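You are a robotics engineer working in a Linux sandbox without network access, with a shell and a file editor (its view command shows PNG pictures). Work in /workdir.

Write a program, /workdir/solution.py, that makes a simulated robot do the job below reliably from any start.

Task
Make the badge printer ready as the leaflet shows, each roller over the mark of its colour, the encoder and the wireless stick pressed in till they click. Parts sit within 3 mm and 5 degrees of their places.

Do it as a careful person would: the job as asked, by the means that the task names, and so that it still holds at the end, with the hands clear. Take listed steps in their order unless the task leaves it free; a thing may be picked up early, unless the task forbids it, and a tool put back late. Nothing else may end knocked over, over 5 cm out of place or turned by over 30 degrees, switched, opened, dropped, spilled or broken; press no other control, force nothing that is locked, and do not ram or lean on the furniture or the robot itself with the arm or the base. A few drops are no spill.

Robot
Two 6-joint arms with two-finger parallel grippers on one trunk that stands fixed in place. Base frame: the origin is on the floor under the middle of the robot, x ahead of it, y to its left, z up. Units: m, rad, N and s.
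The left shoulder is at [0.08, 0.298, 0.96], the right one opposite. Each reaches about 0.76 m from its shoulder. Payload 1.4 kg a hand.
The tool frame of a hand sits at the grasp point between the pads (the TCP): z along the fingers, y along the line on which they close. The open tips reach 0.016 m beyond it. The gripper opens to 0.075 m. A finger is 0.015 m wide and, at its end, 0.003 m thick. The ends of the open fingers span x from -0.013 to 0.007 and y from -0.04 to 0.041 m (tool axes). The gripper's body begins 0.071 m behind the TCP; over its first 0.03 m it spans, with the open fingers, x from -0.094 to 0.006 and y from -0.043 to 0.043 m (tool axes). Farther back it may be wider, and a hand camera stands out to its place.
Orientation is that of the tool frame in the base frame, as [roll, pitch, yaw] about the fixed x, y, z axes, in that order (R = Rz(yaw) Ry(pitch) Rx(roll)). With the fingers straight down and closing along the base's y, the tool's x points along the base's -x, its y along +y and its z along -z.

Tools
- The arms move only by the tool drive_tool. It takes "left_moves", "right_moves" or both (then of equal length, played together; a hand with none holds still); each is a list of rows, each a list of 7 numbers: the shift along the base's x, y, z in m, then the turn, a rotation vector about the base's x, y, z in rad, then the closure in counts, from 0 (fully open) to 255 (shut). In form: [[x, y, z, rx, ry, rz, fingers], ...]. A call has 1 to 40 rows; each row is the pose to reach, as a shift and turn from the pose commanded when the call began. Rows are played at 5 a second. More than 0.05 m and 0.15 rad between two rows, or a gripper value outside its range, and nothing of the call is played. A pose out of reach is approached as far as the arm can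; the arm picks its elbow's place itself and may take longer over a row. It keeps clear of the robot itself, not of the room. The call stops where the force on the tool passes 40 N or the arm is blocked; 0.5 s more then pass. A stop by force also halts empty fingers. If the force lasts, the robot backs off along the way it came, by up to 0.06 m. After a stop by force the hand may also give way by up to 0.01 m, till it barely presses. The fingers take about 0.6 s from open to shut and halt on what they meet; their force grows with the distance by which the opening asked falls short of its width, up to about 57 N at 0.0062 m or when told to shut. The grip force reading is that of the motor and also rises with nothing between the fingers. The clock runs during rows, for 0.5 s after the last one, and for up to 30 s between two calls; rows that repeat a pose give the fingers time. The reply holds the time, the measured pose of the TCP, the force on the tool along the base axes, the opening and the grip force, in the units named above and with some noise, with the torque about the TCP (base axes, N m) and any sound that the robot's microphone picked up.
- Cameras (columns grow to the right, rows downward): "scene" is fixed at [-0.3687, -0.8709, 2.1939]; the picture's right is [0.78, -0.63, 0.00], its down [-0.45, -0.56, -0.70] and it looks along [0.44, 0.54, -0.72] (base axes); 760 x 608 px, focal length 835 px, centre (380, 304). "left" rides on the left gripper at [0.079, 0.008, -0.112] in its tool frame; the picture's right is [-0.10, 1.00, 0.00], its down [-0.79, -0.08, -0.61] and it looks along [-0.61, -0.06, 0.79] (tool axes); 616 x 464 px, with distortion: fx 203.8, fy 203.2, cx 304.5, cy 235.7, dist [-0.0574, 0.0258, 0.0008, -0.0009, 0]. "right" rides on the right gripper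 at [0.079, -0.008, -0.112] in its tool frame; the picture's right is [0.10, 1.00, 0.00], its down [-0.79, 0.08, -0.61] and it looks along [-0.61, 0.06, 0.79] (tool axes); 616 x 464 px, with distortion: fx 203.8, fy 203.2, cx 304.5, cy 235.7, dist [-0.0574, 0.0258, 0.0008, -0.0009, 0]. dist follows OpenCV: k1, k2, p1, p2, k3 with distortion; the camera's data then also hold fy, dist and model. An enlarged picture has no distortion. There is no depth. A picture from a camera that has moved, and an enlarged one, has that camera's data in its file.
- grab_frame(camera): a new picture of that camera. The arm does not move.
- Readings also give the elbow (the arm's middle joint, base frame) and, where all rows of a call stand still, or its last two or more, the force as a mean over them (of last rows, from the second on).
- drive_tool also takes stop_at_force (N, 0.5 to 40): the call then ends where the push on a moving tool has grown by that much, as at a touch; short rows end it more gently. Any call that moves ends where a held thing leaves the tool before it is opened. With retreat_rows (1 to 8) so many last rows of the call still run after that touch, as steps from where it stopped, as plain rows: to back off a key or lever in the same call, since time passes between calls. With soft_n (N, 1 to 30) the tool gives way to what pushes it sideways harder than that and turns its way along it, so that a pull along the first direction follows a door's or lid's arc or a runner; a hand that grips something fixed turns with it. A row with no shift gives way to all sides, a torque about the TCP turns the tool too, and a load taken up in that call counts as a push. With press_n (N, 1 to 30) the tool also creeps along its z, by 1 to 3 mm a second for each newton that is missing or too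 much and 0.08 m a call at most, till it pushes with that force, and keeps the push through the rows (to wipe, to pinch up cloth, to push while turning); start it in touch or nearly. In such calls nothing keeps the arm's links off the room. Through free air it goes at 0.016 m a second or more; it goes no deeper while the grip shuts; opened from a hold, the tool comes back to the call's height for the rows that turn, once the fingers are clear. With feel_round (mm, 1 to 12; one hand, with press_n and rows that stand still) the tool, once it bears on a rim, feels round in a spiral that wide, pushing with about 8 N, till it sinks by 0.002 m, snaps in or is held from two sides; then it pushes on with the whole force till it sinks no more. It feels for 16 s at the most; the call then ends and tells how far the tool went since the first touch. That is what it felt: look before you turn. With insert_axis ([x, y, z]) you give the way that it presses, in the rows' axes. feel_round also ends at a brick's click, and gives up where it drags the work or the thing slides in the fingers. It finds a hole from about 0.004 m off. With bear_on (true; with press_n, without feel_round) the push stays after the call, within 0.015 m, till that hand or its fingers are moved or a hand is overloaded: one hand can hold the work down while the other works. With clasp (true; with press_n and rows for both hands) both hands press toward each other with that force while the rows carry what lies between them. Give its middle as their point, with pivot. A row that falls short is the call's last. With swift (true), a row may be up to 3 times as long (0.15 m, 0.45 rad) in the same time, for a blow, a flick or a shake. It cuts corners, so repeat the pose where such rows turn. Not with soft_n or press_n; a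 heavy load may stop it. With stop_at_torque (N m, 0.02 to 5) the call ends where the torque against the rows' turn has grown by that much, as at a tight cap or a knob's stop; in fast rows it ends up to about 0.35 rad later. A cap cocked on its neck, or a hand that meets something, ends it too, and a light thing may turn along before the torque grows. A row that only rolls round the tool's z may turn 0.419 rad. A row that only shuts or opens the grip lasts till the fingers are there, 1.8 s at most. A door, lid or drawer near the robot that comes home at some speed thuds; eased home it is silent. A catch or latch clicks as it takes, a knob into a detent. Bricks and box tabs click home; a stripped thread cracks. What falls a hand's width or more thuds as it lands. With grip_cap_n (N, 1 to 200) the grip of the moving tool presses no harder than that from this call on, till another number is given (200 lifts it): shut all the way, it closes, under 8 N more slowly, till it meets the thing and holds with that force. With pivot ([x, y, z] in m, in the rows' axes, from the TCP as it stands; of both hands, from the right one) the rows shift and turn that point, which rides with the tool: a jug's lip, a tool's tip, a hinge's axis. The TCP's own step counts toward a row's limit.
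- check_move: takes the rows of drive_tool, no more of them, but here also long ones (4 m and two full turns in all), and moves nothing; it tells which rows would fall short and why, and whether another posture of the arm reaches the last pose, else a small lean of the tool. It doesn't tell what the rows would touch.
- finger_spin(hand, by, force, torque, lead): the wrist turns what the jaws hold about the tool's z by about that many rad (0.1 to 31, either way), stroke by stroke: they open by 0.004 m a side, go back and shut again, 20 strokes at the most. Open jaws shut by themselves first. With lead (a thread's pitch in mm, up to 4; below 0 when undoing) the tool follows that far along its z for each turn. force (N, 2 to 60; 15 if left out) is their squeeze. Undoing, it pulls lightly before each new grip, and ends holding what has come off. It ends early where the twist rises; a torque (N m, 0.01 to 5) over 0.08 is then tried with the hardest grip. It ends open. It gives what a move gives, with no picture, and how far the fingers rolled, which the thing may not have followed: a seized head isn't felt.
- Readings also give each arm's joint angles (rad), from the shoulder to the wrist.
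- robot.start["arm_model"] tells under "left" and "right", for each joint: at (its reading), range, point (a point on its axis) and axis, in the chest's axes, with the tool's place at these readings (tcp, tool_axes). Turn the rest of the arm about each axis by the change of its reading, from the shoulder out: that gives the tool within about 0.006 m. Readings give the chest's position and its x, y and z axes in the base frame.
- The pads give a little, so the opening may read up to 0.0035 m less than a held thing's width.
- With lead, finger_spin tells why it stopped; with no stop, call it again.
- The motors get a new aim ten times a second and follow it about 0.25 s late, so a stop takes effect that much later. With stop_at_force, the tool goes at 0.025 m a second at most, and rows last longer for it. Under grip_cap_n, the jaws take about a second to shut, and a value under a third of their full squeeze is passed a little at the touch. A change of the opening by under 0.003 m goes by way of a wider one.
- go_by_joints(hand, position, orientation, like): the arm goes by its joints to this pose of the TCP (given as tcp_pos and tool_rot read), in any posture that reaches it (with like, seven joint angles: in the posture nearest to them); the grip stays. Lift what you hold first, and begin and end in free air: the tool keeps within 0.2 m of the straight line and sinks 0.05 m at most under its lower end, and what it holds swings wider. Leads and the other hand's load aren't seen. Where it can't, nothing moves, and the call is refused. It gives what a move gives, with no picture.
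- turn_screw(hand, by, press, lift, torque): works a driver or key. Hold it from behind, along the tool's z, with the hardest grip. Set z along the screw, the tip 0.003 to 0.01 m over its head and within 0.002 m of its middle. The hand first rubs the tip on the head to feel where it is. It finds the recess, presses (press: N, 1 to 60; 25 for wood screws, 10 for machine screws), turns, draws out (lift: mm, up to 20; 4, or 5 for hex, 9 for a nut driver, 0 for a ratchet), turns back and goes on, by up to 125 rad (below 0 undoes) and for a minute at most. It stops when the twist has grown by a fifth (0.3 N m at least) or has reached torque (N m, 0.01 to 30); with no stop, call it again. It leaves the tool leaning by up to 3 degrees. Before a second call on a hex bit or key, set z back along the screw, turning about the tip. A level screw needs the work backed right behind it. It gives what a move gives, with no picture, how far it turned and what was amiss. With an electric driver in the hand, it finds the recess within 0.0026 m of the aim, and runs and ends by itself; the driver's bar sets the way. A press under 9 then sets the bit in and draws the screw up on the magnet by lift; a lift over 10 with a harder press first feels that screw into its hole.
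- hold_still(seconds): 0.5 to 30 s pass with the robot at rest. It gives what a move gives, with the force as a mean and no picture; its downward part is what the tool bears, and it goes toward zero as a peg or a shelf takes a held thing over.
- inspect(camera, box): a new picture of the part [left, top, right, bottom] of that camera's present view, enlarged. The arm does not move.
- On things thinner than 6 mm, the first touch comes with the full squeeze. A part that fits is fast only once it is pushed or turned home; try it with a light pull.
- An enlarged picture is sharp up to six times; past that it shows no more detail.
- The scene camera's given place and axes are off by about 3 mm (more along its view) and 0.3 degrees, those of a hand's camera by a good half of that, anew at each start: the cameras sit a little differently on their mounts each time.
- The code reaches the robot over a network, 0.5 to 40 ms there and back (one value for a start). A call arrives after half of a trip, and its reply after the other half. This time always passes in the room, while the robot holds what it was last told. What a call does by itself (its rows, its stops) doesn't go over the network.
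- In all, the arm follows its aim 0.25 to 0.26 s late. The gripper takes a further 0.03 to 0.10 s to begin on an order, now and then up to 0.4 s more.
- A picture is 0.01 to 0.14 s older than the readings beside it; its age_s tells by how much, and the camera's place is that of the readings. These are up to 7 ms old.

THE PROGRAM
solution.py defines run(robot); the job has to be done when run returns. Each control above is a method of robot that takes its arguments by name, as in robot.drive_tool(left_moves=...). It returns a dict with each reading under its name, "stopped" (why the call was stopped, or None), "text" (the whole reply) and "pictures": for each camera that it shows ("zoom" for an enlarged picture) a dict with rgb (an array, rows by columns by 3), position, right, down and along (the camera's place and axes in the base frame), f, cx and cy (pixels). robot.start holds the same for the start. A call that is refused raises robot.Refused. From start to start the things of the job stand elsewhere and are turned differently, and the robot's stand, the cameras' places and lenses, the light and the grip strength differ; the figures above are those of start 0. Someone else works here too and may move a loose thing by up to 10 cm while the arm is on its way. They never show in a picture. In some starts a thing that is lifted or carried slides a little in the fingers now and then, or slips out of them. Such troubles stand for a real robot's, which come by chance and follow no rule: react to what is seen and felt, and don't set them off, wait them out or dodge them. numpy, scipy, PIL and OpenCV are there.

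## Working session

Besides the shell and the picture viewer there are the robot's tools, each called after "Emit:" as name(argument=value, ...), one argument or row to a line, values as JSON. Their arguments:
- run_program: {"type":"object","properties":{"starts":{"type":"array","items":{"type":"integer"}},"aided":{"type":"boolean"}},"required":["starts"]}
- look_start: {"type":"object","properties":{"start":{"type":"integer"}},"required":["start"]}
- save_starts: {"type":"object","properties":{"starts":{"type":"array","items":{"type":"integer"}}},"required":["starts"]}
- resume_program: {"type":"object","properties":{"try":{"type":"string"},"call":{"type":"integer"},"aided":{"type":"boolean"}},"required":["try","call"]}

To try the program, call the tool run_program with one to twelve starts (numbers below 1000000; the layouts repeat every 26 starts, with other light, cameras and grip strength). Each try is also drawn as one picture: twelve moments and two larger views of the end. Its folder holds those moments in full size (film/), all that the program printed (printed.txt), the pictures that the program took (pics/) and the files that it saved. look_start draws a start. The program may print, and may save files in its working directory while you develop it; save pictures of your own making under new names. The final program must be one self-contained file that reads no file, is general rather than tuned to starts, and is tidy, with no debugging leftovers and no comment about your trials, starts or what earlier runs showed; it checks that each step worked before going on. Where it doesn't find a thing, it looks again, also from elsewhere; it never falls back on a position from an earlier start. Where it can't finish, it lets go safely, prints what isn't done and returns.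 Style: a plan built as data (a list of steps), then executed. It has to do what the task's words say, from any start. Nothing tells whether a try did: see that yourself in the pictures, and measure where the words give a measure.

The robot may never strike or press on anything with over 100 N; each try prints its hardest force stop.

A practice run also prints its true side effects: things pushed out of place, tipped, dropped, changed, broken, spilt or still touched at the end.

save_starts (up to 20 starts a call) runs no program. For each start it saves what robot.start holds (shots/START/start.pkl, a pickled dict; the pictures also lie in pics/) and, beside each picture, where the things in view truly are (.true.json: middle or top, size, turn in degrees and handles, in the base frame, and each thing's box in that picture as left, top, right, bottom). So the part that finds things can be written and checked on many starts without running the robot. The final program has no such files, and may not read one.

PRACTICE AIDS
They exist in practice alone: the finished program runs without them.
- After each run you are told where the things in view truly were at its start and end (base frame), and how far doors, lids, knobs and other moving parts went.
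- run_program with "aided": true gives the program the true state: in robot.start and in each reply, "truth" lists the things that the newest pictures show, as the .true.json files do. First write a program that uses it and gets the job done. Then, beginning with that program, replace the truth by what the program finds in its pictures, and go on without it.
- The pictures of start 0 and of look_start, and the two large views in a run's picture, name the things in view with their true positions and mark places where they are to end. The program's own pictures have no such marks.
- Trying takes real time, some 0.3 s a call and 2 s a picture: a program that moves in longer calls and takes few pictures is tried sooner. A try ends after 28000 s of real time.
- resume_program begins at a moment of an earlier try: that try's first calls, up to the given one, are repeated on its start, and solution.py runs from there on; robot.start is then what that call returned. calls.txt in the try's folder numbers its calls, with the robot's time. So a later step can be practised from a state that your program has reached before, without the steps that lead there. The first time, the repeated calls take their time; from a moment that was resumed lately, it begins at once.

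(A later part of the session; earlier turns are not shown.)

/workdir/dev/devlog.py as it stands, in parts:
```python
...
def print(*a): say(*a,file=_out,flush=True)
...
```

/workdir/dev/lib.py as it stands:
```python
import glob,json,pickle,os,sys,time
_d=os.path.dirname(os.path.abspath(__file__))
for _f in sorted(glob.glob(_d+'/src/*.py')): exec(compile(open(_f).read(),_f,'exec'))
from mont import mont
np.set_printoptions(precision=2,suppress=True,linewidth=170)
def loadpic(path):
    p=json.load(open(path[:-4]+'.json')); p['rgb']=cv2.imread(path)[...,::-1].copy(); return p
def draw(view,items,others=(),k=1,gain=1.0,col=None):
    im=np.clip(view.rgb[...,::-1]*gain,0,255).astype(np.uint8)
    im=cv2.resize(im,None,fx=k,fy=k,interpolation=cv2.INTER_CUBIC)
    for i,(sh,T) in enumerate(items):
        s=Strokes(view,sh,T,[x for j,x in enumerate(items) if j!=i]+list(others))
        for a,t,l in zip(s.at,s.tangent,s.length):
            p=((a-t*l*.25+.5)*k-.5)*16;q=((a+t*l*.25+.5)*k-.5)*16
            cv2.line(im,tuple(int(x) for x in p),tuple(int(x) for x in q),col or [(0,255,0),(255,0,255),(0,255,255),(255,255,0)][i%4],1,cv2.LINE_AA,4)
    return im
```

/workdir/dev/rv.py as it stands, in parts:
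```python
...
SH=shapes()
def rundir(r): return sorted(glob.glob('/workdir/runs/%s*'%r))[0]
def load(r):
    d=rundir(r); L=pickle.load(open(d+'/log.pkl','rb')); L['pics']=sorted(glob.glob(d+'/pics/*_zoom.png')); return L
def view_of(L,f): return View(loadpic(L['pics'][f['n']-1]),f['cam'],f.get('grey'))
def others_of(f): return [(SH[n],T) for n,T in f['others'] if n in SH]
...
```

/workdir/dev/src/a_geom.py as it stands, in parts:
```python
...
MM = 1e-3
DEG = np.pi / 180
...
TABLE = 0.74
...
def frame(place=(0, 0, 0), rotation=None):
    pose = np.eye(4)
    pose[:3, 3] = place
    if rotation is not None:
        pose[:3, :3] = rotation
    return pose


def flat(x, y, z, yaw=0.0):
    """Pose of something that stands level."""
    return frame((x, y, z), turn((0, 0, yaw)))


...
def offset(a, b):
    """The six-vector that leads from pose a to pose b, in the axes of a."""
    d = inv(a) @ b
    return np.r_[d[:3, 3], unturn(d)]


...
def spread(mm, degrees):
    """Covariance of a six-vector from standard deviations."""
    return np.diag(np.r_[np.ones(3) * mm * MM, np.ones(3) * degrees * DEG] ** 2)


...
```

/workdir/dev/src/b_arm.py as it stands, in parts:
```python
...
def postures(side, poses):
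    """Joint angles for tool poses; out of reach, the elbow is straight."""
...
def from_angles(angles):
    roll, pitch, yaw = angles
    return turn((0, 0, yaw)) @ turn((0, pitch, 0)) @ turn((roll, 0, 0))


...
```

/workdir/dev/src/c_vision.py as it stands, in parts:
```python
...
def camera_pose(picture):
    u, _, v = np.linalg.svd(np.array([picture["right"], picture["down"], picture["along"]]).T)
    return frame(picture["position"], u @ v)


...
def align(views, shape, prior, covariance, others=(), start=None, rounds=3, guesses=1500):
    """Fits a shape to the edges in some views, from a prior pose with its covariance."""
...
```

Emit:
run_program(
  starts=[0,2,5,9],
  aided=true,
)

```text
start 0: the program ran to its end; ended at 794 s after 402 calls; force stops 0; side effects: none; picture: runs/012_start0/film.png
truly, at the start (base frame, m): feed roller middle [0.331, 0.367, 0.757], turned -91.0 degrees; cleaning roller middle [0.332, 0.415, 0.757], turned -91.0 degrees; ribbon cassette middle [0.442, 0.677, 0.754], turned 147.0 degrees; printer hood middle [0.607, 0.552, 0.78], turned 86.0 degrees; card hopper middle [0.607, -0.008, 0.766], turned 177.0 degrees; blank card stack middle [0.481, -0.15, 0.75], turned 120.0 degrees; card weight middle [0.428, -0.275, 0.75], turned 68.0 degrees; hopper lid middle [0.355, 0.085, 0.751], turned -175.0 degrees; card catcher middle [0.635, -0.098, 0.754], turned 179.0 degrees; card encoder middle [0.418, 0.292, 0.75], turned -58.0 degrees; wireless stick middle [0.42, 0.22, 0.769], turned -63.0 degrees; roller rest middle [0.331, 0.391, 0.752], turned -91.0 degrees; stick stand middle [0.42, 0.22, 0.749], turned -63.0 degrees; badge printer middle [0.53, 0.23, 0.79], turned -90.0 degrees
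truly, at the end (base frame, m): feed roller middle [0.531, 0.256, 0.815], turned -90.0 degrees; cleaning roller middle [0.53, 0.204, 0.815], turned -89.0 degrees; ribbon cassette middle [0.53, 0.229, 0.843], turned 90.0 degrees; printer hood middle [0.53, 0.23, 0.842], turned 90.0 degrees; card hopper middle [0.609, -0.013, 0.766], turned 176.0 degrees; blank card stack middle [0.481, -0.15, 0.75], turned 120.0 degrees; card weight middle [0.609, -0.012, 0.754], turned -3.0 degrees; hopper lid middle [0.609, -0.013, 0.797], turned 176.0 degrees; card catcher middle [0.53, 0.359, 0.816], turned -90.0 degrees; card encoder middle [0.53, 0.23, 0.812], turned -90.0 degrees; wireless stick middle [0.481, 0.36, 0.821], turned -90.0 degrees; badge printer middle [0.53, 0.23, 0.79], turned -90.0 degrees; roller rest middle [0.332, 0.393, 0.752], turned -91.0 degrees; stick stand middle [0.419, 0.22, 0.749], turned -64.0 degrees; printer leaflet middle [0.788, 0.189, 0.873], turned -85.0 degrees
trouble hopper it is not where it was t291
{'centre': [0.607, -0.008, 0.766], 'size': [0.093, 0.06, 0.052], 'yaw': 177.0, 'tilt': 0}
trouble hopper it is not where it was t319
{'centre': [0.607, -0.009, 0.766], 'size': [0.093, 0.06, 0.052], 'yaw': 177.0, 'tilt': 0}
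trouble card stack it is not where it was t340
{'centre': [0.481, -0.15, 0.75], 'size': [0.086, 0.054, 0.02], 'yaw': 120.0, 'tilt': 0}
trouble card stack it is not where it was t361
{'centre': [0.481, -0.15, 0.75], 'size': [0.086, 0.054, 0.02], 'yaw': 120.0, 'tilt': 0}
off: hopper lid [3.5 2.1 0.9 0.4 0.1 -0.7]

start 2: the program ran to its end; ended at 1024 s after 565 calls; force stops 0; side effects: none; picture: runs/012_start2/film.png
truly, at the start (base frame, m): feed roller middle [0.443, 0.209, 0.757], turned -85.0 degrees; cleaning roller middle [0.439, 0.257, 0.757], turned -85.0 degrees; ribbon cassette middle [0.437, 0.389, 0.754], turned -105.0 degrees; printer hood middle [0.695, 0.375, 0.78], turned -1.0 degrees; card hopper middle [0.379, -0.238, 0.766], turned 11.0 degrees; blank card stack middle [0.501, -0.24, 0.75], turned -94.0 degrees; card weight middle [0.444, -0.435, 0.75], turned 136.0 degrees; hopper lid middle [0.429, -0.12, 0.751], turned -11.0 degrees; card catcher middle [0.649, -0.232, 0.754], turned 56.0 degrees; card encoder middle [0.441, -0.011, 0.75], turned -72.0 degrees; wireless stick middle [0.48, 0.092, 0.769], turned -98.0 degrees; roller rest middle [0.441, 0.232, 0.752], turned -85.0 degrees; badge printer middle [0.58, 0.03, 0.79], turned -90.0 degrees; stick stand middle [0.48, 0.092, 0.749], turned -98.0 degrees
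truly, at the end (base frame, m): feed roller middle [0.581, 0.056, 0.815], turned -90.0 degrees; cleaning roller middle [0.581, 0.003, 0.815], turned -90.0 degrees; ribbon cassette middle [0.58, 0.029, 0.843], turned 90.0 degrees; printer hood middle [0.58, 0.03, 0.842], turned -90.0 degrees; card hopper middle [0.58, -0.101, 0.828], turned 90.0 degrees; blank card stack middle [0.58, -0.102, 0.828], turned -90.0 degrees; card weight middle [0.573, -0.101, 0.847], turned 90.0 degrees; hopper lid middle [0.581, -0.101, 0.87], turned -90.0 degrees; card catcher middle [0.581, 0.179, 0.82], turned 90.0 degrees; card encoder middle [0.58, 0.03, 0.812], turned -90.0 degrees; wireless stick middle [0.48, 0.092, 0.769], turned -98.0 degrees; roller rest middle [0.444, 0.231, 0.752], turned -86.0 degrees
off: card stack [-4.7 -1.1 0.2 0.2 -2.2 0.3]
off: hopper lid [5.8 -1.6 3.9 0.1 1.1 -0.3]
trouble catcher it is not where it was t861
{'centre': [0.428, -0.109, 0.754], 'size': [0.096, 0.06, 0.028], 'yaw': 67.0, 'tilt': 0}
off: catcher [-0.9 2.4 1.8 -4.4 0.6 -0.2]
trouble wireless stick it is not where it was t1000
{'centre': [0.48, 0.092, 0.769], 'size': [0.018, 0.009, 0.038], 'yaw': -98.0, 'tilt': 0}
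trouble wireless stick it is not where it was t1017
{'centre': [0.48, 0.092, 0.769], 'size': [0.018, 0.009, 0.038], 'yaw': -98.0, 'tilt': 0}

start 5: the program ran to its end; ended at 838 s after 434 calls; force stops 0; side effects: none; picture: runs/012_start5/film.png
truly, at the start (base frame, m): feed roller middle [0.427, 0.216, 0.757], turned -116.0 degrees; cleaning roller middle [0.447, 0.26, 0.757], turned -116.0 degrees; ribbon cassette middle [0.481, 0.457, 0.754], turned -160.0 degrees; printer hood middle [0.736, 0.515, 0.78], turned -63.0 degrees; card hopper middle [0.619, -0.129, 0.766], turned -85.0 degrees; blank card stack middle [0.497, -0.166, 0.75], turned 49.0 degrees; card weight middle [0.529, -0.285, 0.75], turned -87.0 degrees; hopper lid middle [0.442, -0.017, 0.751], turned -132.0 degrees; card catcher middle [0.759, -0.286, 0.754], turned -168.0 degrees; card encoder middle [0.348, 0.041, 0.75], turned -115.0 degrees; wireless stick middle [0.404, 0.11, 0.769], turned -118.0 degrees; stick stand middle [0.404, 0.11, 0.749], turned -118.0 degrees; roller rest middle [0.437, 0.237, 0.752], turned -116.0 degrees; badge printer middle [0.58, 0.13, 0.79], turned -90.0 degrees
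truly, at the end (base frame, m): feed roller middle [0.581, 0.156, 0.815], turned -90.0 degrees; ribbon cassette middle [0.581, 0.13, 0.843], turned -90.0 degrees; printer hood middle [0.579, 0.13, 0.842], turned -90.0 degrees; card hopper middle [0.58, -0.001, 0.828], turned -90.0 degrees; blank card stack middle [0.58, -0.002, 0.816], turned 90.0 degrees; card weight middle [0.579, 0.001, 0.836], turned -90.0 degrees; hopper lid middle [0.579, -0.002, 0.859], turned -90.0 degrees; card catcher middle [0.581, 0.26, 0.816], turned 90.0 degrees; card encoder middle [0.58, 0.13, 0.812], turned -90.0 degrees; wireless stick middle [0.535, 0.26, 0.83], turned -91.0 degrees; roller rest middle [0.438, 0.239, 0.752], turned -115.0 degrees; badge printer middle [0.58, 0.13, 0.79], turned -90.0 degrees; stick stand middle [0.406, 0.109, 0.749], turned -118.0 degrees; printer leaflet middle [0.842, 0.169, 0.873], turned -89.0 degrees
trouble hood it is not where it was t206
{'centre': [0.736, 0.515, 0.78], 'size': [0.146, 0.086, 0.08], 'yaw': -63.0, 'tilt': 0}
off: card weight [-0.3 2.6 0.6 -0.4 0.0 -0.5]
trouble wireless stick it is not where it was t761
{'centre': [0.404, 0.11, 0.769], 'size': [0.018, 0.009, 0.038], 'yaw': -118.0, 'tilt': 0}
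off: wireless stick [1.9 -1.8 1.2 2.7 -0.3 -1.3]

start 9: the program ran to its end; ended at 729 s after 380 calls; force stops 0; side effects: none; picture: runs/012_start9/film.png
truly, at the start (base frame, m): feed roller middle [0.413, 0.072, 0.757], turned -105.0 degrees; cleaning roller middle [0.425, 0.118, 0.757], turned -105.0 degrees; ribbon cassette middle [0.445, 0.434, 0.754], turned -13.0 degrees; printer hood middle [0.612, 0.394, 0.78], turned 12.0 degrees; card hopper middle [0.39, -0.301, 0.766], turned -122.0 degrees; blank card stack middle [0.509, -0.254, 0.75], turned 3.0 degrees; card weight middle [0.562, -0.381, 0.75], turned 126.0 degrees; hopper lid middle [0.43, -0.116, 0.751], turned -22.0 degrees; card catcher middle [0.757, -0.33, 0.754], turned -163.0 degrees; card encoder middle [0.38, 0.206, 0.75], turned 85.0 degrees; wireless stick middle [0.469, -0.012, 0.769], turned -85.0 degrees; roller rest middle [0.419, 0.094, 0.752], turned -105.0 degrees; stick stand middle [0.469, -0.012, 0.749], turned -85.0 degrees; badge printer middle [0.58, 0.03, 0.79], turned -90.0 degrees
truly, at the end (base frame, m): feed roller middle [0.581, 0.056, 0.815], turned -90.0 degrees; cleaning roller middle [0.581, 0.003, 0.815], turned -90.0 degrees; ribbon cassette middle [0.58, 0.03, 0.843], turned -90.0 degrees; printer hood middle [0.579, 0.029, 0.842], turned -90.0 degrees; card hopper middle [0.58, -0.102, 0.828], turned -90.0 degrees; blank card stack middle [0.58, -0.103, 0.816], turned 90.0 degrees; card weight middle [0.581, -0.101, 0.836], turned 90.0 degrees; hopper lid middle [0.58, -0.101, 0.859], turned -90.0 degrees; card catcher middle [0.58, 0.159, 0.816], turned -90.0 degrees; card encoder middle [0.58, 0.03, 0.812], turned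 90.0 degrees; wireless stick middle [0.531, 0.16, 0.821], turned -90.0 degrees; badge printer middle [0.58, 0.03, 0.79], turned -90.0 degrees; roller rest middle [0.419, 0.092, 0.752], turned -105.0 degrees; stick stand middle [0.468, -0.012, 0.749], turned -85.0 degrees; printer leaflet middle [0.812, 0.056, 0.873], turned -78.0 degrees
trouble cleaning roller it is not where it was t76
{'centre': [0.425, 0.118, 0.757], 'size': [0.016, 0.076, 0.016], 'yaw': -104.0, 'tilt': 15}
trouble hood it is not where it was t263
{'centre': [0.612, 0.394, 0.78], 'size': [0.146, 0.086, 0.08], 'yaw': 12.0, 'tilt': 0}
off: hood [-0.4 -1.7 -2.5 -1.3 0.1 0.6]
trouble wireless stick it is not where it was t658
{'centre': [0.469, -0.012, 0.769], 'size': [0.018, 0.009, 0.038], 'yaw': -85.0, 'tilt': 0}
```

```bash
cd /workdir/runs; ls 012_start0; for s in 0 2 5 9; do echo == $s; grep -B7 TROUBLE 012_start$s/log.txt | cut -c1-190 | grep -v '^--' | head -42; done
```

```text
calls.txt
film
film.png
log.pkl
log.txt
pics
printed.txt
solution.py
== 0
    pic49 hood q0.63 n43 d[-0.4 -0.2 -1.6 -0.2 -0.3 0.3] sd[1.6 1.6 1.5 2.0 2.0 2.0] 0.0s
DONE hood [-0.4 -0.2 -1.5 -0.2 -0.3 0.3]
PLAN hopper left cost1.5 w60 gaps 72 68 tilt30 q[-34  67  32  51 -13 -27] -> tilt30 q[-14  48  53  68  30  73] to [529.98  99.18 802.29] calls 96 0.0s
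  l p28 dq[-23.8 44.4 -61.7 25.1 -8.7 -18.5] miss[-0.4 -0.8 0.7 -0.3 -0.2 -0.2] mm[-1.8 -3.0 3.9] F[2.6 -1.3 0.3] gap71.6 t289 
    pic50 hopper q0.76 n152 d[-0.6 1.0 -2.6 -0.4 0.2 0.2] sd[1.7 1.4 1.4 0.3 0.3 0.4] 0.0s
  l p8 dq[0.5 2.6 4.1 -5.8 0.3 0.1] miss[-0.1 0.2 0.9 -0.1 0.4 0.1] mm[-4.7 0.3 -7.3] F[-1.7 2.3 -0.6] gap71.6 t292 
    pic51 hopper q0.19 n40 d[1.9 -0.2 0.3 -0.0 -0.1 -0.3] sd[1.1 0.8 0.8 0.2 0.2 0.2] 0.0s
TROUBLE it is not where it was
  r p8 dq[0.0 -0.5 -10.9 11.4 0.0 0.0] miss[-0.0 -0.1 0.5 -0.2 0.0 0.1] mm[-0.9 1.0 -2.0] F[-0.7 1.4 -0.1] gap9.9 t306 
  r p28 dq[0.3 0.9 10.3 -11.3 0.1 0.2] miss[-0.1 0.2 0.2 -0.1 0.1 0.3] mm[-0.7 0.4 -2.0] F[-0.1 0.2 0.7] gap9.9 t308 
PLAN hopper left cost1.6 w60 gaps 68 68 tilt30 q[-33  68  32  51 -13 -27] -> tilt30 q[-14  48  53  68  30  73] to [529.97  99.17 802.39] calls 102 0.0s
  l p28 dq[-83.9 66.3 -79.9 -3.4 -13.7 -27.5] miss[-0.2 -0.9 -1.2 -0.5 0.0 -0.0] mm[5.4 -6.4 16.9] F[1.3 -0.2 1.8] gap67.6 t316 
    pic54 hopper q0.75 n133 d[-1.8 7.2 2.1 0.2 -0.1 0.3] sd[3.4 3.3 1.3 0.3 0.3 1.0] 0.0s
  l p8 dq[0.7 2.9 4.8 -5.4 0.1 0.2] miss[-0.1 -0.4 0.3 -0.4 0.2 -0.0] mm[0.2 -2.3 2.9] F[-1.1 0.8 -0.4] gap67.6 t320 
    pic55 hopper q0.26 n55 d[0.6 1.2 0.8 -0.0 0.0 -0.1] sd[1.0 0.8 0.8 0.2 0.2 0.2] 0.0s
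TROUBLE it is not where it was
  l p28 dq[83.1 -67.8 76.3 9.6 13.2 27.0] miss[0.4 0.4 -0.1 -0.0 0.3 0.2] mm[-0.6 1.1 -1.2] F[0.9 1.0 1.0] gap67.6 t328 
PLAN card stack left cost1.9 w54 gaps 72 63 tilt40 q[-46  62  52  23  10  11] -> tilt40 q[-33  66  39  36 -18 -24] to [607.  -9. 762.] calls 105 0.1s
  l p28 dq[-96.2 56.4 -50.3 -36.5 10.0 10.4] miss[-0.3 0.4 0.1 0.4 0.1 -0.1] mm[-5.0 0.0 -6.0] F[-0.7 0.0 0.6] gap71.6 t338 
    pic57 card stack q0.69 n66 d[-3.3 0.8 1.2 0.2 0.2 0.4] sd[1.5 1.3 1.4 0.3 0.3 0.6] 0.0s
  l p8 dq[0.5 2.8 1.9 -5.9 -0.3 0.0] miss[0.0 -0.0 0.5 0.0 -0.3 -0.1] mm[-1.0 2.9 -3.1] F[-0.6 1.1 0.4] gap71.6 t340 
    pic58 card stack q0.21 n22 d[0.8 -0.3 -0.3 -0.1 0.0 -0.1] sd[1.0 0.6 0.8 0.2 0.2 0.2] 0.0s
TROUBLE it is not where it was
  l p28 dq[95.6 -60.0 47.8 42.0 -9.8 -10.4] miss[0.4 -0.2 -0.0 0.2 -0.2 -0.2] mm[-2.1 0.8 0.9] F[-0.6 1.3 0.7] gap71.6 t350 
PLAN card stack left cost1.9 w54 gaps 72 63 tilt40 q[-46  62  52  23  11  11] -> tilt40 q[-33  66  39  36 -18 -24] to [607.  -9. 762.] calls 108 0.1s
  l p28 dq[-95.9 57.0 -50.6 -36.6 10.7 11.1] miss[-0.3 0.1 0.7 -0.3 -0.1 -0.1] mm[-4.0 -0.2 -4.8] F[-2.2 2.2 -1.0] gap71.6 t359 
    pic60 card stack q0.68 n59 d[0.2 0.9 1.0 0.2 0.0 0.4] sd[3.4 3.3 1.3 0.3 0.3 1.0] 0.0s
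  l p8 dq[0.2 3.0 1.5 -5.2 -0.2 -0.3] miss[0.0 0.4 -0.6 0.6 -0.3 -0.1] mm[0.6 1.0 -2.0] F[0.1 0.1 -0.2] gap71.6 t362 
    pic61 card stack q0.19 n20 d[0.6 0.0 0.0 -0.0 0.1 -0.0] sd[1.0 0.6 0.7 0.2 0.2 0.2] 0.0s
TROUBLE it is not where it was
== 2
    pic131 catcher q0.64 n184 d[0.8 -0.1 -0.5 0.2 -0.1 -0.5] sd[3.2 3.2 1.1 0.3 0.3 3.0] 0.1s
PLAN catcher left cost0.6 w3 gaps 20 11 tilt10 q[ -42   62   47   67    8 -103] -> tilt10 q[ -9  58  41  79   8 -92] to [579.89 159.93 802.36] calls 330 0.0s
  r p28 dq[-76.7 -23.3 -3.6 34.1 -16.8 -48.7] miss[-0.5 -0.7 -0.8 -0.0 -0.2 -0.3] mm[1.1 -4.3 6.3] F[1.0 -0.9 1.5] gap11.5 t851 
  l p28 dq[-92.8 57.7 -58.2 9.0 8.9 -103.0] miss[-0.4 0.2 0.4 -0.5 0.2 -0.1] mm[-3.4 -2.9 -2.8] F[-0.2 0.3 -1.2] gap20.7 t859 
    pic132 catcher q0.51 n120 d[-2.6 -0.9 0.0 0.1 -0.2 0.3] sd[1.5 1.6 1.3 0.3 0.3 0.4] 0.0s
  l p8 dq[0.6 3.0 1.6 -4.6 -0.1 0.1] miss[0.1 -0.1 0.2 -0.4 -0.5 -0.1] mm[2.4 0.9 -0.2] F[1.3 -0.9 -0.3] gap20.7 t861 
    pic133 catcher q0.22 n57 d[-1.4 0.2 -0.5 -0.0 -0.1 -0.3] sd[0.7 0.9 0.7 0.2 0.2 0.2] 0.0s
TROUBLE it is not where it was
    pic153 catcher q0.45 n65 d[-0.9 2.4 1.8 -4.4 0.6 -0.2] sd[1.6 1.6 1.5 2.0 2.0 2.0] 0.0s
DONE catcher [-0.9 2.4 1.8 -4.4 0.6 -0.2]
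PLAN wireless stick left cost0.0 w9 gaps 27 18 tilt0 q[-22  51  63  66  -1 -98] -> tilt0 q[-13  53  47  80  -2 -96] to [531.53 160.09 802.2 ] calls 390 0.0s
  l p28 dq[-16.5 -10.6 25.4 -13.9 -10.6 -8.8] miss[-0.3 0.5 -0.2 0.2 0.2 -0.2] mm[-1.6 -2.6 -2.5] F[0.4 -0.4 -0.8] gap27.4 t998 
    pic154 wireless stick q0.32 n8 d[0.3 1.9 0.4 0.0 -0.0 -0.2] sd[1.0 1.4 1.0 0.2 0.3 1.0] 0.0s
  l p8 dq[0.5 2.1 3.6 -6.1 -0.2 0.7] miss[0.0 0.3 -0.4 0.4 0.2 0.0] mm[-0.4 -0.3 -0.6] F[-0.6 -0.2 0.1] gap27.4 t1001 
    pic155 wireless stick q0.25 n7 d[0.2 0.2 0.2 -0.0 -0.0 0.1] sd[0.6 0.9 0.9 0.2 0.2 0.7] 0.0s
TROUBLE it is not where it was
  l p28 dq[72.1 -48.9 39.9 -2.8 1.2 97.0] miss[0.3 -0.3 0.0 0.2 0.4 0.1] mm[-0.9 -0.5 1.4] F[0.2 0.2 0.5] gap27.4 t1008 
PLAN wireless stick left cost0.0 w9 gaps 27 18 tilt0 q[-22  51  62  67  -1 -98] -> tilt0 q[-13  53  45  81  -1 -96] to [531.52 160.08 802.21] calls 393 0.1s
  l p28 dq[-72.6 46.7 -43.9 8.7 -1.7 -97.7] miss[-0.3 0.0 0.2 -0.1 -0.1 -0.1] mm[-1.4 -1.8 -1.2] F[-0.5 -0.6 0.0] gap27.4 t1014 
    pic157 wireless stick q0.39 n10 d[-0.8 2.0 0.0 -0.0 -0.0 -0.3] sd[3.2 3.2 1.1 0.3 0.3 1.0] 0.0s
  l p8 dq[0.5 2.1 4.1 -6.4 0.1 0.6] miss[0.0 -0.1 -0.1 0.2 0.3 -0.0] mm[-0.6 -0.5 0.9] F[1.6 0.2 -0.1] gap27.4 t1017 
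    pic158 wireless stick q0.21 n6 d[0.0 0.2 0.1 -0.0 -0.0 -0.1] sd[0.7 1.0 0.9 0.3 0.2 0.7] 0.0s
TROUBLE it is not where it was
== 5
    pic41 ribbon cassette q0.47 n111 d[0.3 -0.3 -1.4 0.3 0.1 0.4] sd[1.7 1.6 1.5 2.0 2.0 2.0] 0.1s
DONE ribbon cassette [0.3 -0.3 -1.4 0.3 0.1 0.4]
PLAN hood left cost3.1 w56 gaps 74 65 tilt60 q[16 72 33 14 -7 -6] -> tilt60 q[-23  30  96  -5 -17 -13] to [580.51 129.82 802.26] calls 68 0.2s
  l p28 dq[28.8 11.5 2.1 -53.8 -6.0 6.8] miss[0.2 -0.0 1.0 -0.2 -0.2 0.2] mm[-3.5 2.1 -6.2] F[-1.9 -0.5 -0.7] gap74.5 t204 
    pic42 hood q0.67 n63 d[1.1 -1.1 2.3 0.3 -0.3 -0.6] sd[1.4 1.7 1.4 0.3 0.3 0.5] 0.0s
  l p8 dq[-0.3 2.6 1.7 -5.2 0.4 0.3] miss[-0.1 0.0 -0.1 0.6 0.0 -0.1] mm[-0.8 -1.4 -1.3] F[0.3 0.1 -1.0] gap74.5 t207 
    pic43 hood q0.29 n40 d[1.2 -0.5 1.0 -0.2 -0.3 -0.0] sd[0.6 1.1 0.8 0.2 0.2 0.3] 0.0s
TROUBLE it is not where it was
    pic114 catcher q0.49 n69 d[-0.1 -0.0 0.1 0.4 -0.6 -0.1] sd[1.6 1.6 1.5 2.0 2.0 2.0] 0.0s
DONE catcher [-0.2 -0.0 0.1 0.4 -0.6 -0.1]
PLAN wireless stick left cost0.0 w9 gaps 27 18 tilt0 q[-35  38  85  55   3  82] -> tilt0 q[-9 52 47 79  3 79] to [532.49 259.64 802.17] calls 269 0.0s
  l p28 dq[-34.2 -21.7 44.0 -22.0 5.9 173.7] miss[-0.1 0.5 -0.5 0.1 0.2 -1.2] mm[-0.2 -1.5 -1.4] F[1.1 -1.1 -0.5] gap27.2 t758 
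    pic115 wireless stick q0.42 n11 d[-1.1 2.3 -0.5 0.1 0.1 -0.1] sd[1.5 1.5 1.1 0.3 0.3 1.0] 0.0s
  l p8 dq[0.2 2.4 4.4 -6.8 -0.5 1.5] miss[-0.1 0.0 -0.0 -0.1 -0.3 -0.0] mm[0.7 0.1 0.1] F[0.2 -0.3 -1.2] gap27.2 t761 
    pic116 wireless stick q0.13 n4 d[-0.2 -0.2 -0.0 0.0 0.0 0.0] sd[0.6 0.8 0.9 0.3 0.2 0.6] 0.0s
TROUBLE it is not where it was
== 9
    pic19 feed roller q0.60 n17 d[0.5 0.6 0.3 0.1 0.2 -0.1] sd[1.8 1.8 1.5 2.0 2.0 2.0] 0.0s
DONE feed roller [0.5 0.6 0.3 0.1 0.2 -0.1]
PLAN cleaning roller left cost1.7 w16 gaps 34 19 tilt35 q[-29  30 112   5  -9 -10] -> tilt35 q[-34  65  30  56 -20 -26] to [580.39   3.59 815.15] calls 21 0.0s
  l p28 dq[-1.1 -38.6 78.6 -46.7 6.4 12.7] miss[-0.4 0.5 -0.3 0.1 -0.2 -0.3] mm[-0.9 -2.3 -2.3] F[0.4 0.0 0.0] gap34.3 t73 
    pic20 cleaning roller q0.55 n25 d[0.2 2.6 -0.9 0.1 0.1 0.7] sd[1.5 1.4 1.2 0.3 0.3 0.9] 0.0s
  l p8 dq[0.5 5.2 2.4 -7.8 -0.3 -0.1] miss[0.1 0.2 -0.1 0.1 -0.1 0.0] mm[-0.1 1.3 -1.1] F[1.3 0.0 -0.3] gap34.3 t76 
    pic21 cleaning roller q0.06 n2 d[-0.0 -0.9 0.5 0.0 0.0 -0.0] sd[0.9 0.8 0.8 0.3 0.3 0.3] 0.0s
TROUBLE it is not where it was
    pic49 ribbon cassette q0.45 n99 d[0.6 -0.5 -0.9 0.1 -0.1 0.5] sd[1.7 1.6 1.5 2.0 2.0 2.0] 0.1s
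DONE ribbon cassette [0.5 -0.5 -0.9 0.1 -0.1 0.5]
PLAN hood left cost3.9 w14 gaps 32 23 tilt70 q[  7  44 102 -36  -6   1] -> tilt70 q[-14  61  40  47  64  57] to [580.31  29.76 802.23] calls 91 0.3s
  l p28 dq[32.8 -23.0 75.0 -94.3 6.8 20.9] miss[0.0 0.4 0.3 0.2 0.1 -0.0] mm[-2.9 -0.3 -6.8] F[0.2 1.2 -0.7] gap31.5 t261 
    pic50 hood q0.66 n54 d[-1.2 -0.1 0.2 -0.4 -0.1 -0.3] sd[1.5 1.3 1.3 0.3 0.3 0.3] 0.0s
  l p8 dq[-0.1 5.6 0.6 -7.5 0.1 0.2] miss[-0.1 0.4 0.1 0.1 -0.1 0.2] mm[-1.2 -0.6 -3.9] F[0.7 0.1 -1.5] gap31.5 t264 
    pic51 hood q0.25 n18 d[0.3 0.1 -0.4 0.0 -0.0 0.0] sd[1.0 0.7 0.8 0.2 0.2 0.2] 0.0s
TROUBLE it is not where it was
    pic100 catcher q0.65 n91 d[-0.6 -0.1 -0.4 -0.3 0.6 -0.3] sd[1.6 1.6 1.5 2.0 2.0 2.0] 0.0s
DONE catcher [-0.5 -0.1 -0.4 -0.3 0.6 -0.3]
PLAN wireless stick left cost0.2 w18 gaps 36 27 tilt20 q[-40  58  48  60 -15 -40] -> tilt20 q[-18  46  59  57  -7 -14] to [532.05 159.83 802.36] calls 231 0.0s
  l p28 dq[-27.7 -2.5 10.0 -3.8 -8.9 -31.6] miss[-0.3 -0.6 0.5 -0.5 -0.2 -0.3] mm[-0.5 -2.6 2.8] F[0.8 -1.0 0.6] gap36.1 t656 
    pic101 wireless stick q0.38 n12 d[2.1 2.4 0.5 -0.0 -0.2 0.4] sd[1.3 2.0 1.1 0.3 0.3 1.0] 0.0s
  l p8 dq[0.6 2.1 4.6 -6.2 0.1 0.1] miss[0.1 -0.5 0.4 -0.9 -0.1 0.4] mm[2.7 -0.7 2.9] F[-0.3 0.1 -0.8] gap36.1 t658 
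    pic102 wireless stick q0.22 n7 d[-0.9 0.3 -1.1 0.0 -0.0 -0.1] sd[0.9 0.8 0.8 0.2 0.2 0.8] 0.0s
TROUBLE it is not where it was
```

```bash
cd /workdir/dev; cat > t20.py <<'E'
from rv import *
SC=np.r_[[1/MM]*3,[1/DEG]*3]
for r,ns in (('012_start0',(51,55,58,61)),('012_start2',(133,155,158)),('012_start5',(43,116)),('012_start9',(21,51,102))):
  L=load(r)
  for f in L['fits']:
    if f['n'] in ns:
        v=view_of(L,f); ft=align([v],SH[f['name']],f['prior'],f['cov']+spread(4,1),others_of(f))
        c=ft.pose@frame(SH[f['name']].middle); c0=f['prior']@frame(SH[f['name']].middle)
        print(r,f['n'],f['name'],'%.2f -> %.2f'%(f['q'],ft.quality),'own',offset(f['prior'],ft.pose)*SC,'room',(c-c0)[:3,3]/MM,'cam',(c-c0)[:3,3]@v.pose[:3,:3]/MM)
E
python t20.py; python rv.py 012_start0 50 51 57 58
```

```text
012_start0 51 hopper 0.19 -> 0.68 own [ 2.86  2.84  6.44  0.86 -0.44 -0.1 ] room [ 2.3  -2.8   6.44] cam [-2.09  7.08 -0.15]
012_start0 55 hopper 0.26 -> 0.74 own [ 5.15 -3.2   2.07  0.25 -0.03 -0.31] room [-3.56 -4.97  2.07] cam [-5.31  1.06 -3.51]
012_start0 58 card stack 0.21 -> 0.41 own [ 3.21  6.54  0.02  2.14 -0.3  -0.58] room [ 0.41 -6.92  0.01] cam [-2.71  1.6   6.18]
012_start0 61 card stack 0.19 -> 0.46 own [ 4.27  2.68  2.19  0.52  0.03 -0.29] room [-2.38 -4.4   2.19] cam [-3.94  3.02  2.27]
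012_start2 133 catcher 0.22 -> 0.36 own [ 2.42  6.44  1.88 -0.49  0.33 -0.46] room [-4.85 -5.06  1.89] cam [ 1.84 -5.04 -4.9 ]
012_start2 155 wireless stick 0.25 -> 0.68 own [ 0.37 -0.87 -2.87  0.06 -0.67 -0.27] room [ 0.01 -0.9  -2.87] cam [-0.25 -2.44  1.74]
012_start2 158 wireless stick 0.21 -> 0.68 own [ 0.28 -0.97 -3.14 -0.02 -0.88 -0.19] room [-0.15 -0.95 -3.14] cam [-0.09 -2.68  1.9 ]
012_start5 43 hood 0.29 -> 0.67 own [ 2.16  7.28  3.63 -0.02 -0.96  0.95] room [-1.93  7.18  3.63] cam [7.63 2.83 1.48]
012_start5 116 wireless stick 0.13 -> 0.41 own [-0.22 -3.65 -0.05  0.25  0.16 -0.05] room [-1.91 -3.22 -0.05] cam [0.2  2.93 2.31]
012_start9 21 cleaning roller 0.06 -> 0.49 own [ 0.79 -3.65  0.66 -0.    0.05 -0.48] room [-0.15 -3.73  0.66] cam [-3.53  1.15  0.75]
012_start9 51 hood 0.25 -> 0.90 own [ 4.81 -0.94  2.44  0.06 -0.14  0.38] room [-0.03  4.81  2.44] cam [4.95 1.64 1.36]
012_start9 102 wireless stick 0.22 -> 0.55 own [-0.88 -4.1  -1.04  0.05 -0.05 -0.19] room [-0.51 -4.19 -1.04] cam [-4.21 -1.05  0.06]
```

View /workdir/dev/ov.png

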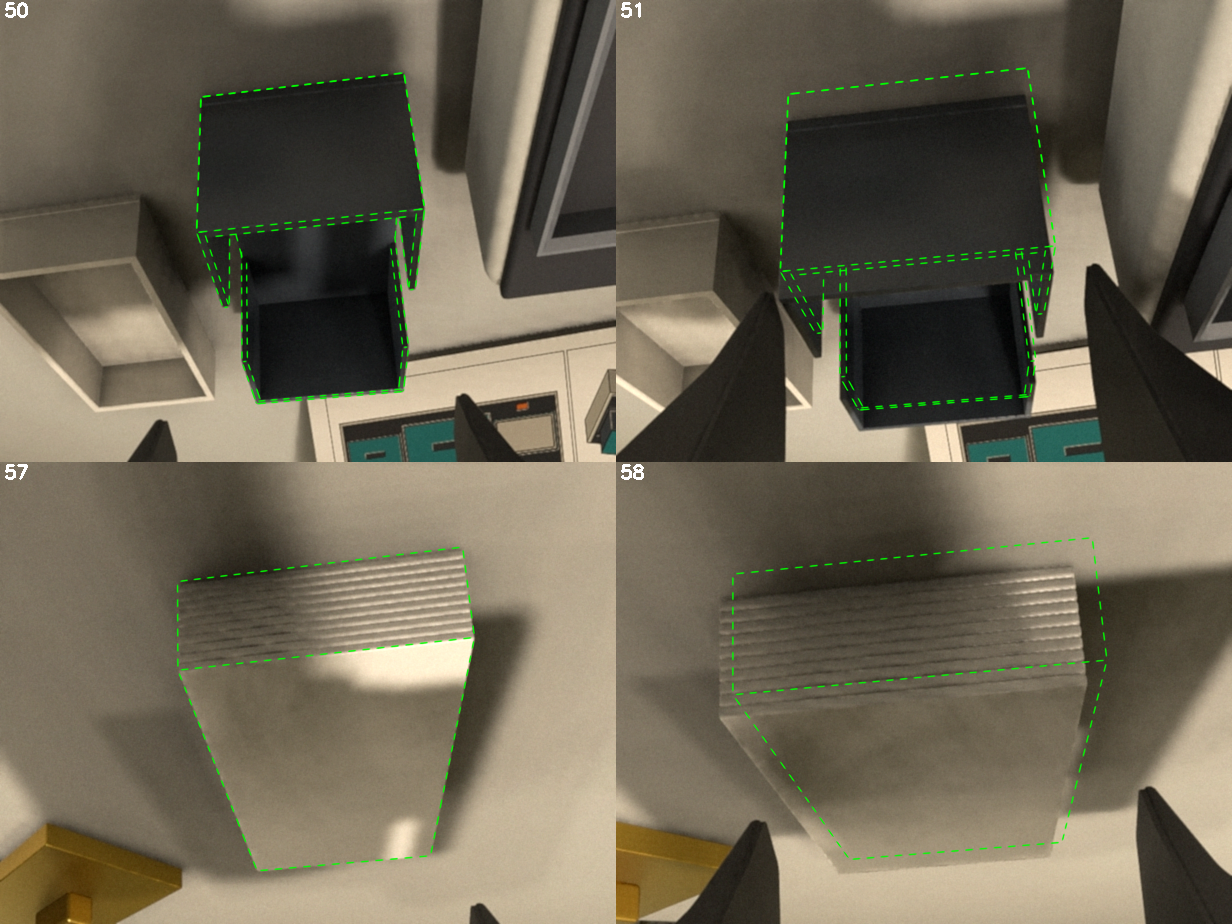

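```bash
cd /workdir/dev; cat > t21.py <<'E'
from rv import *
SC=np.r_[[1/MM]*3,[1/DEG]*3]
for r,ns in (('012_start0',(50,51,54,55,57,58,60,61)),('012_start2',(132,133,154,155)),('012_start5',(42,43,115,116)),('012_start9',(20,21,50,51))):
  L=load(r); st=pickle.load(open('/workdir/shots/%s/start.pkl'%r.split('start')[1],'rb'))
  mount=inv(frame(st['left_tcp_pos'],from_angles(st['left_tool_rot'])))@camera_pose(st['pictures']['left'])
  M=np.array([m['motors'] for m in L['moves'] if m['arm']=='left'])
  for n in ns:
    p=loadpic(L['pics'][n-1]); q=postures(1,camera_pose(p)@inv(mount)); k=norm(M-q,axis=1).argmin()
    print(r,n,(q-M[k])/DEG,p.get('age_s'))
E
python t21.py
```

```text
012_start0 50 [ 0.02  0.05  0.09 -0.05 -0.02 -0.01] 0.127
012_start0 51 [ 0.01  0.03 -0.03 -0.13  0.04 -0.06] 0.12
012_start0 54 [ 0.02  0.13 -0.05  0.   -0.02 -0.03] 0.111
012_start0 55 [ 0.02  0.21 -0.28  0.07  0.09 -0.05] 0.126
012_start0 57 [ 0.03  0.03  0.06 -0.12  0.02  0.06] 0.125
012_start0 58 [ 0.01  0.1  -0.1  -0.01 -0.02  0.04] 0.132
012_start0 60 [ 0.04 -0.    0.09 -0.1  -0.03  0.05] 0.127
012_start0 61 [ 0.05 -0.03  0.19 -0.19  0.1   0.06] 0.11
012_start2 132 [ 0.06 -0.1   0.26 -0.27  0.04  0.04] 0.109
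012_start2 133 [ 0.03 -0.09  0.26 -0.37  0.03  0.06] 0.104
012_start2 154 [ 0.11 -0.21  0.47 -0.44  0.13  0.18] 0.129
012_start2 155 [ 0.11 -0.09  0.24 -0.21  0.06  0.1 ] 0.104
012_start5 42 [ 0.02  0.18 -0.24  0.09  0.05  0.  ] 0.02
012_start5 43 [-0.01  0.21 -0.34  0.15 -0.06 -0.03] 0.045
012_start5 115 [ 0.16 -0.28  0.43 -0.29 -0.04  0.28] 0.026
012_start5 116 [ 0.16 -0.18  0.34 -0.28  0.03  0.22] 0.041
012_start9 20 [ 0.02 -0.08 -0.04  0.1   0.02 -0.  ] 0.049
012_start9 21 [ 0.02 -0.03  0.01  0.02  0.01 -0.04] 0.051
012_start9 50 [ 0.04 -0.1  -0.02  0.11  0.02  0.02] 0.043
012_start9 51 [ 0.02 -0.12  0.02  0.11  0.02  0.02] 0.045
```

```bash
cd /workdir/dev; head -c 900 ../runs/012_start0/calls.txt; echo; cat > t22.py <<'E'
from rv import *
SC=np.r_[[1/MM]*3,[1/DEG]*3]
PR={0:(.53,.23),2:(.58,.03),5:(.58,.13),9:(.58,.03)}
out={}
for s,xy in PR.items():
  L=load('012_start%d'%s); st=pickle.load(open('/workdir/shots/%s/start.pkl'%s,'rb'))
  lines=open(rundir('012_start%d'%s)+'/log.txt').read().split('\n')
  k=-1; mv={}
  for l in lines:
      if l.startswith(('  l p','  r p')): k+=1
      elif l.startswith('    pic'): mv.setdefault(int(l.split()[0][3:]),k)
  rec=[]; done=set()
  for f in L['fits']:
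    n=f['n']
    if n in done or mv[n]<0 or f['name']!='printer': continue
    done.add(n); v=view_of(L,f); ft=align([v],SH['printer'],f['pose'],f['cov']+spread(3,.7),others_of(f))
    if ft.quality<.4 or ft.count<25: continue
    cam=flat(*xy,TABLE)@inv(ft.pose)@v.pose
    rec.append(dict(n=n,k=mv[n],cam=cam,info=ft.information,q=ft.quality,oldq=f['q'],tool_to_cam=None))
  out[s]=dict(rec=rec,moves=L['moves'],mount={a['arm']:a['mount'] for a in L['survey']},printer=flat(*xy,TABLE))
  print(s,len(rec),sum(r['q']>r['oldq']+.1 for r in rec))
pickle.dump(out,open('t22.pkl','wb'))
E
python t22.py
```

```text
1 0.1 s inspect
2 1.2 s go_by_joints
3 2.5 s hold_still
4 2.6 s inspect
5 2.6 s inspect
6 7.5 s drive_tool
7 7.5 s inspect
8 7.6 s inspect
9 9.2 s go_by_joints
10 10.6 s hold_still
11 10.6 s inspect
12 10.7 s inspect
13 15.6 s drive_tool
14 15.7 s inspect
15 15.7 s inspect
16 16.9 s go_by_joints
17 18.2 s hold_still
18 18.2 s inspect
19 18.3 s inspect
20 19.5 s go_by_joints
21 20.8 s hold_still
22 20.8 s inspect
23 20.9 s inspect
24 26.4 s drive_tool
25 30.2 s drive_tool
26 30.2 s inspect
27 33.2 s drive_tool
28 33.2 s inspect
29 34.8 s drive_tool
30 37.3 s drive_tool
31 38.9 s drive_tool
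32 41.6 s drive_tool
33 44.7 s drive_tool
34 50.7 s drive_tool
35 50.7 s inspect
36 53.7 s drive_tool
37 53.7 s inspect
38 55.5 s drive_tool
39 57.0 s drive_tool
40 58.6 s drive_tool
41 60.1 s drive_tool
42 60.2 s inspect
43 62.0 s drive_tool
44 63.5 s drive_tool
45 65.2 s drive_tool
46 66.8 s drive_too
0 65 6
2 101 10
5 80 0
9 54 2
```

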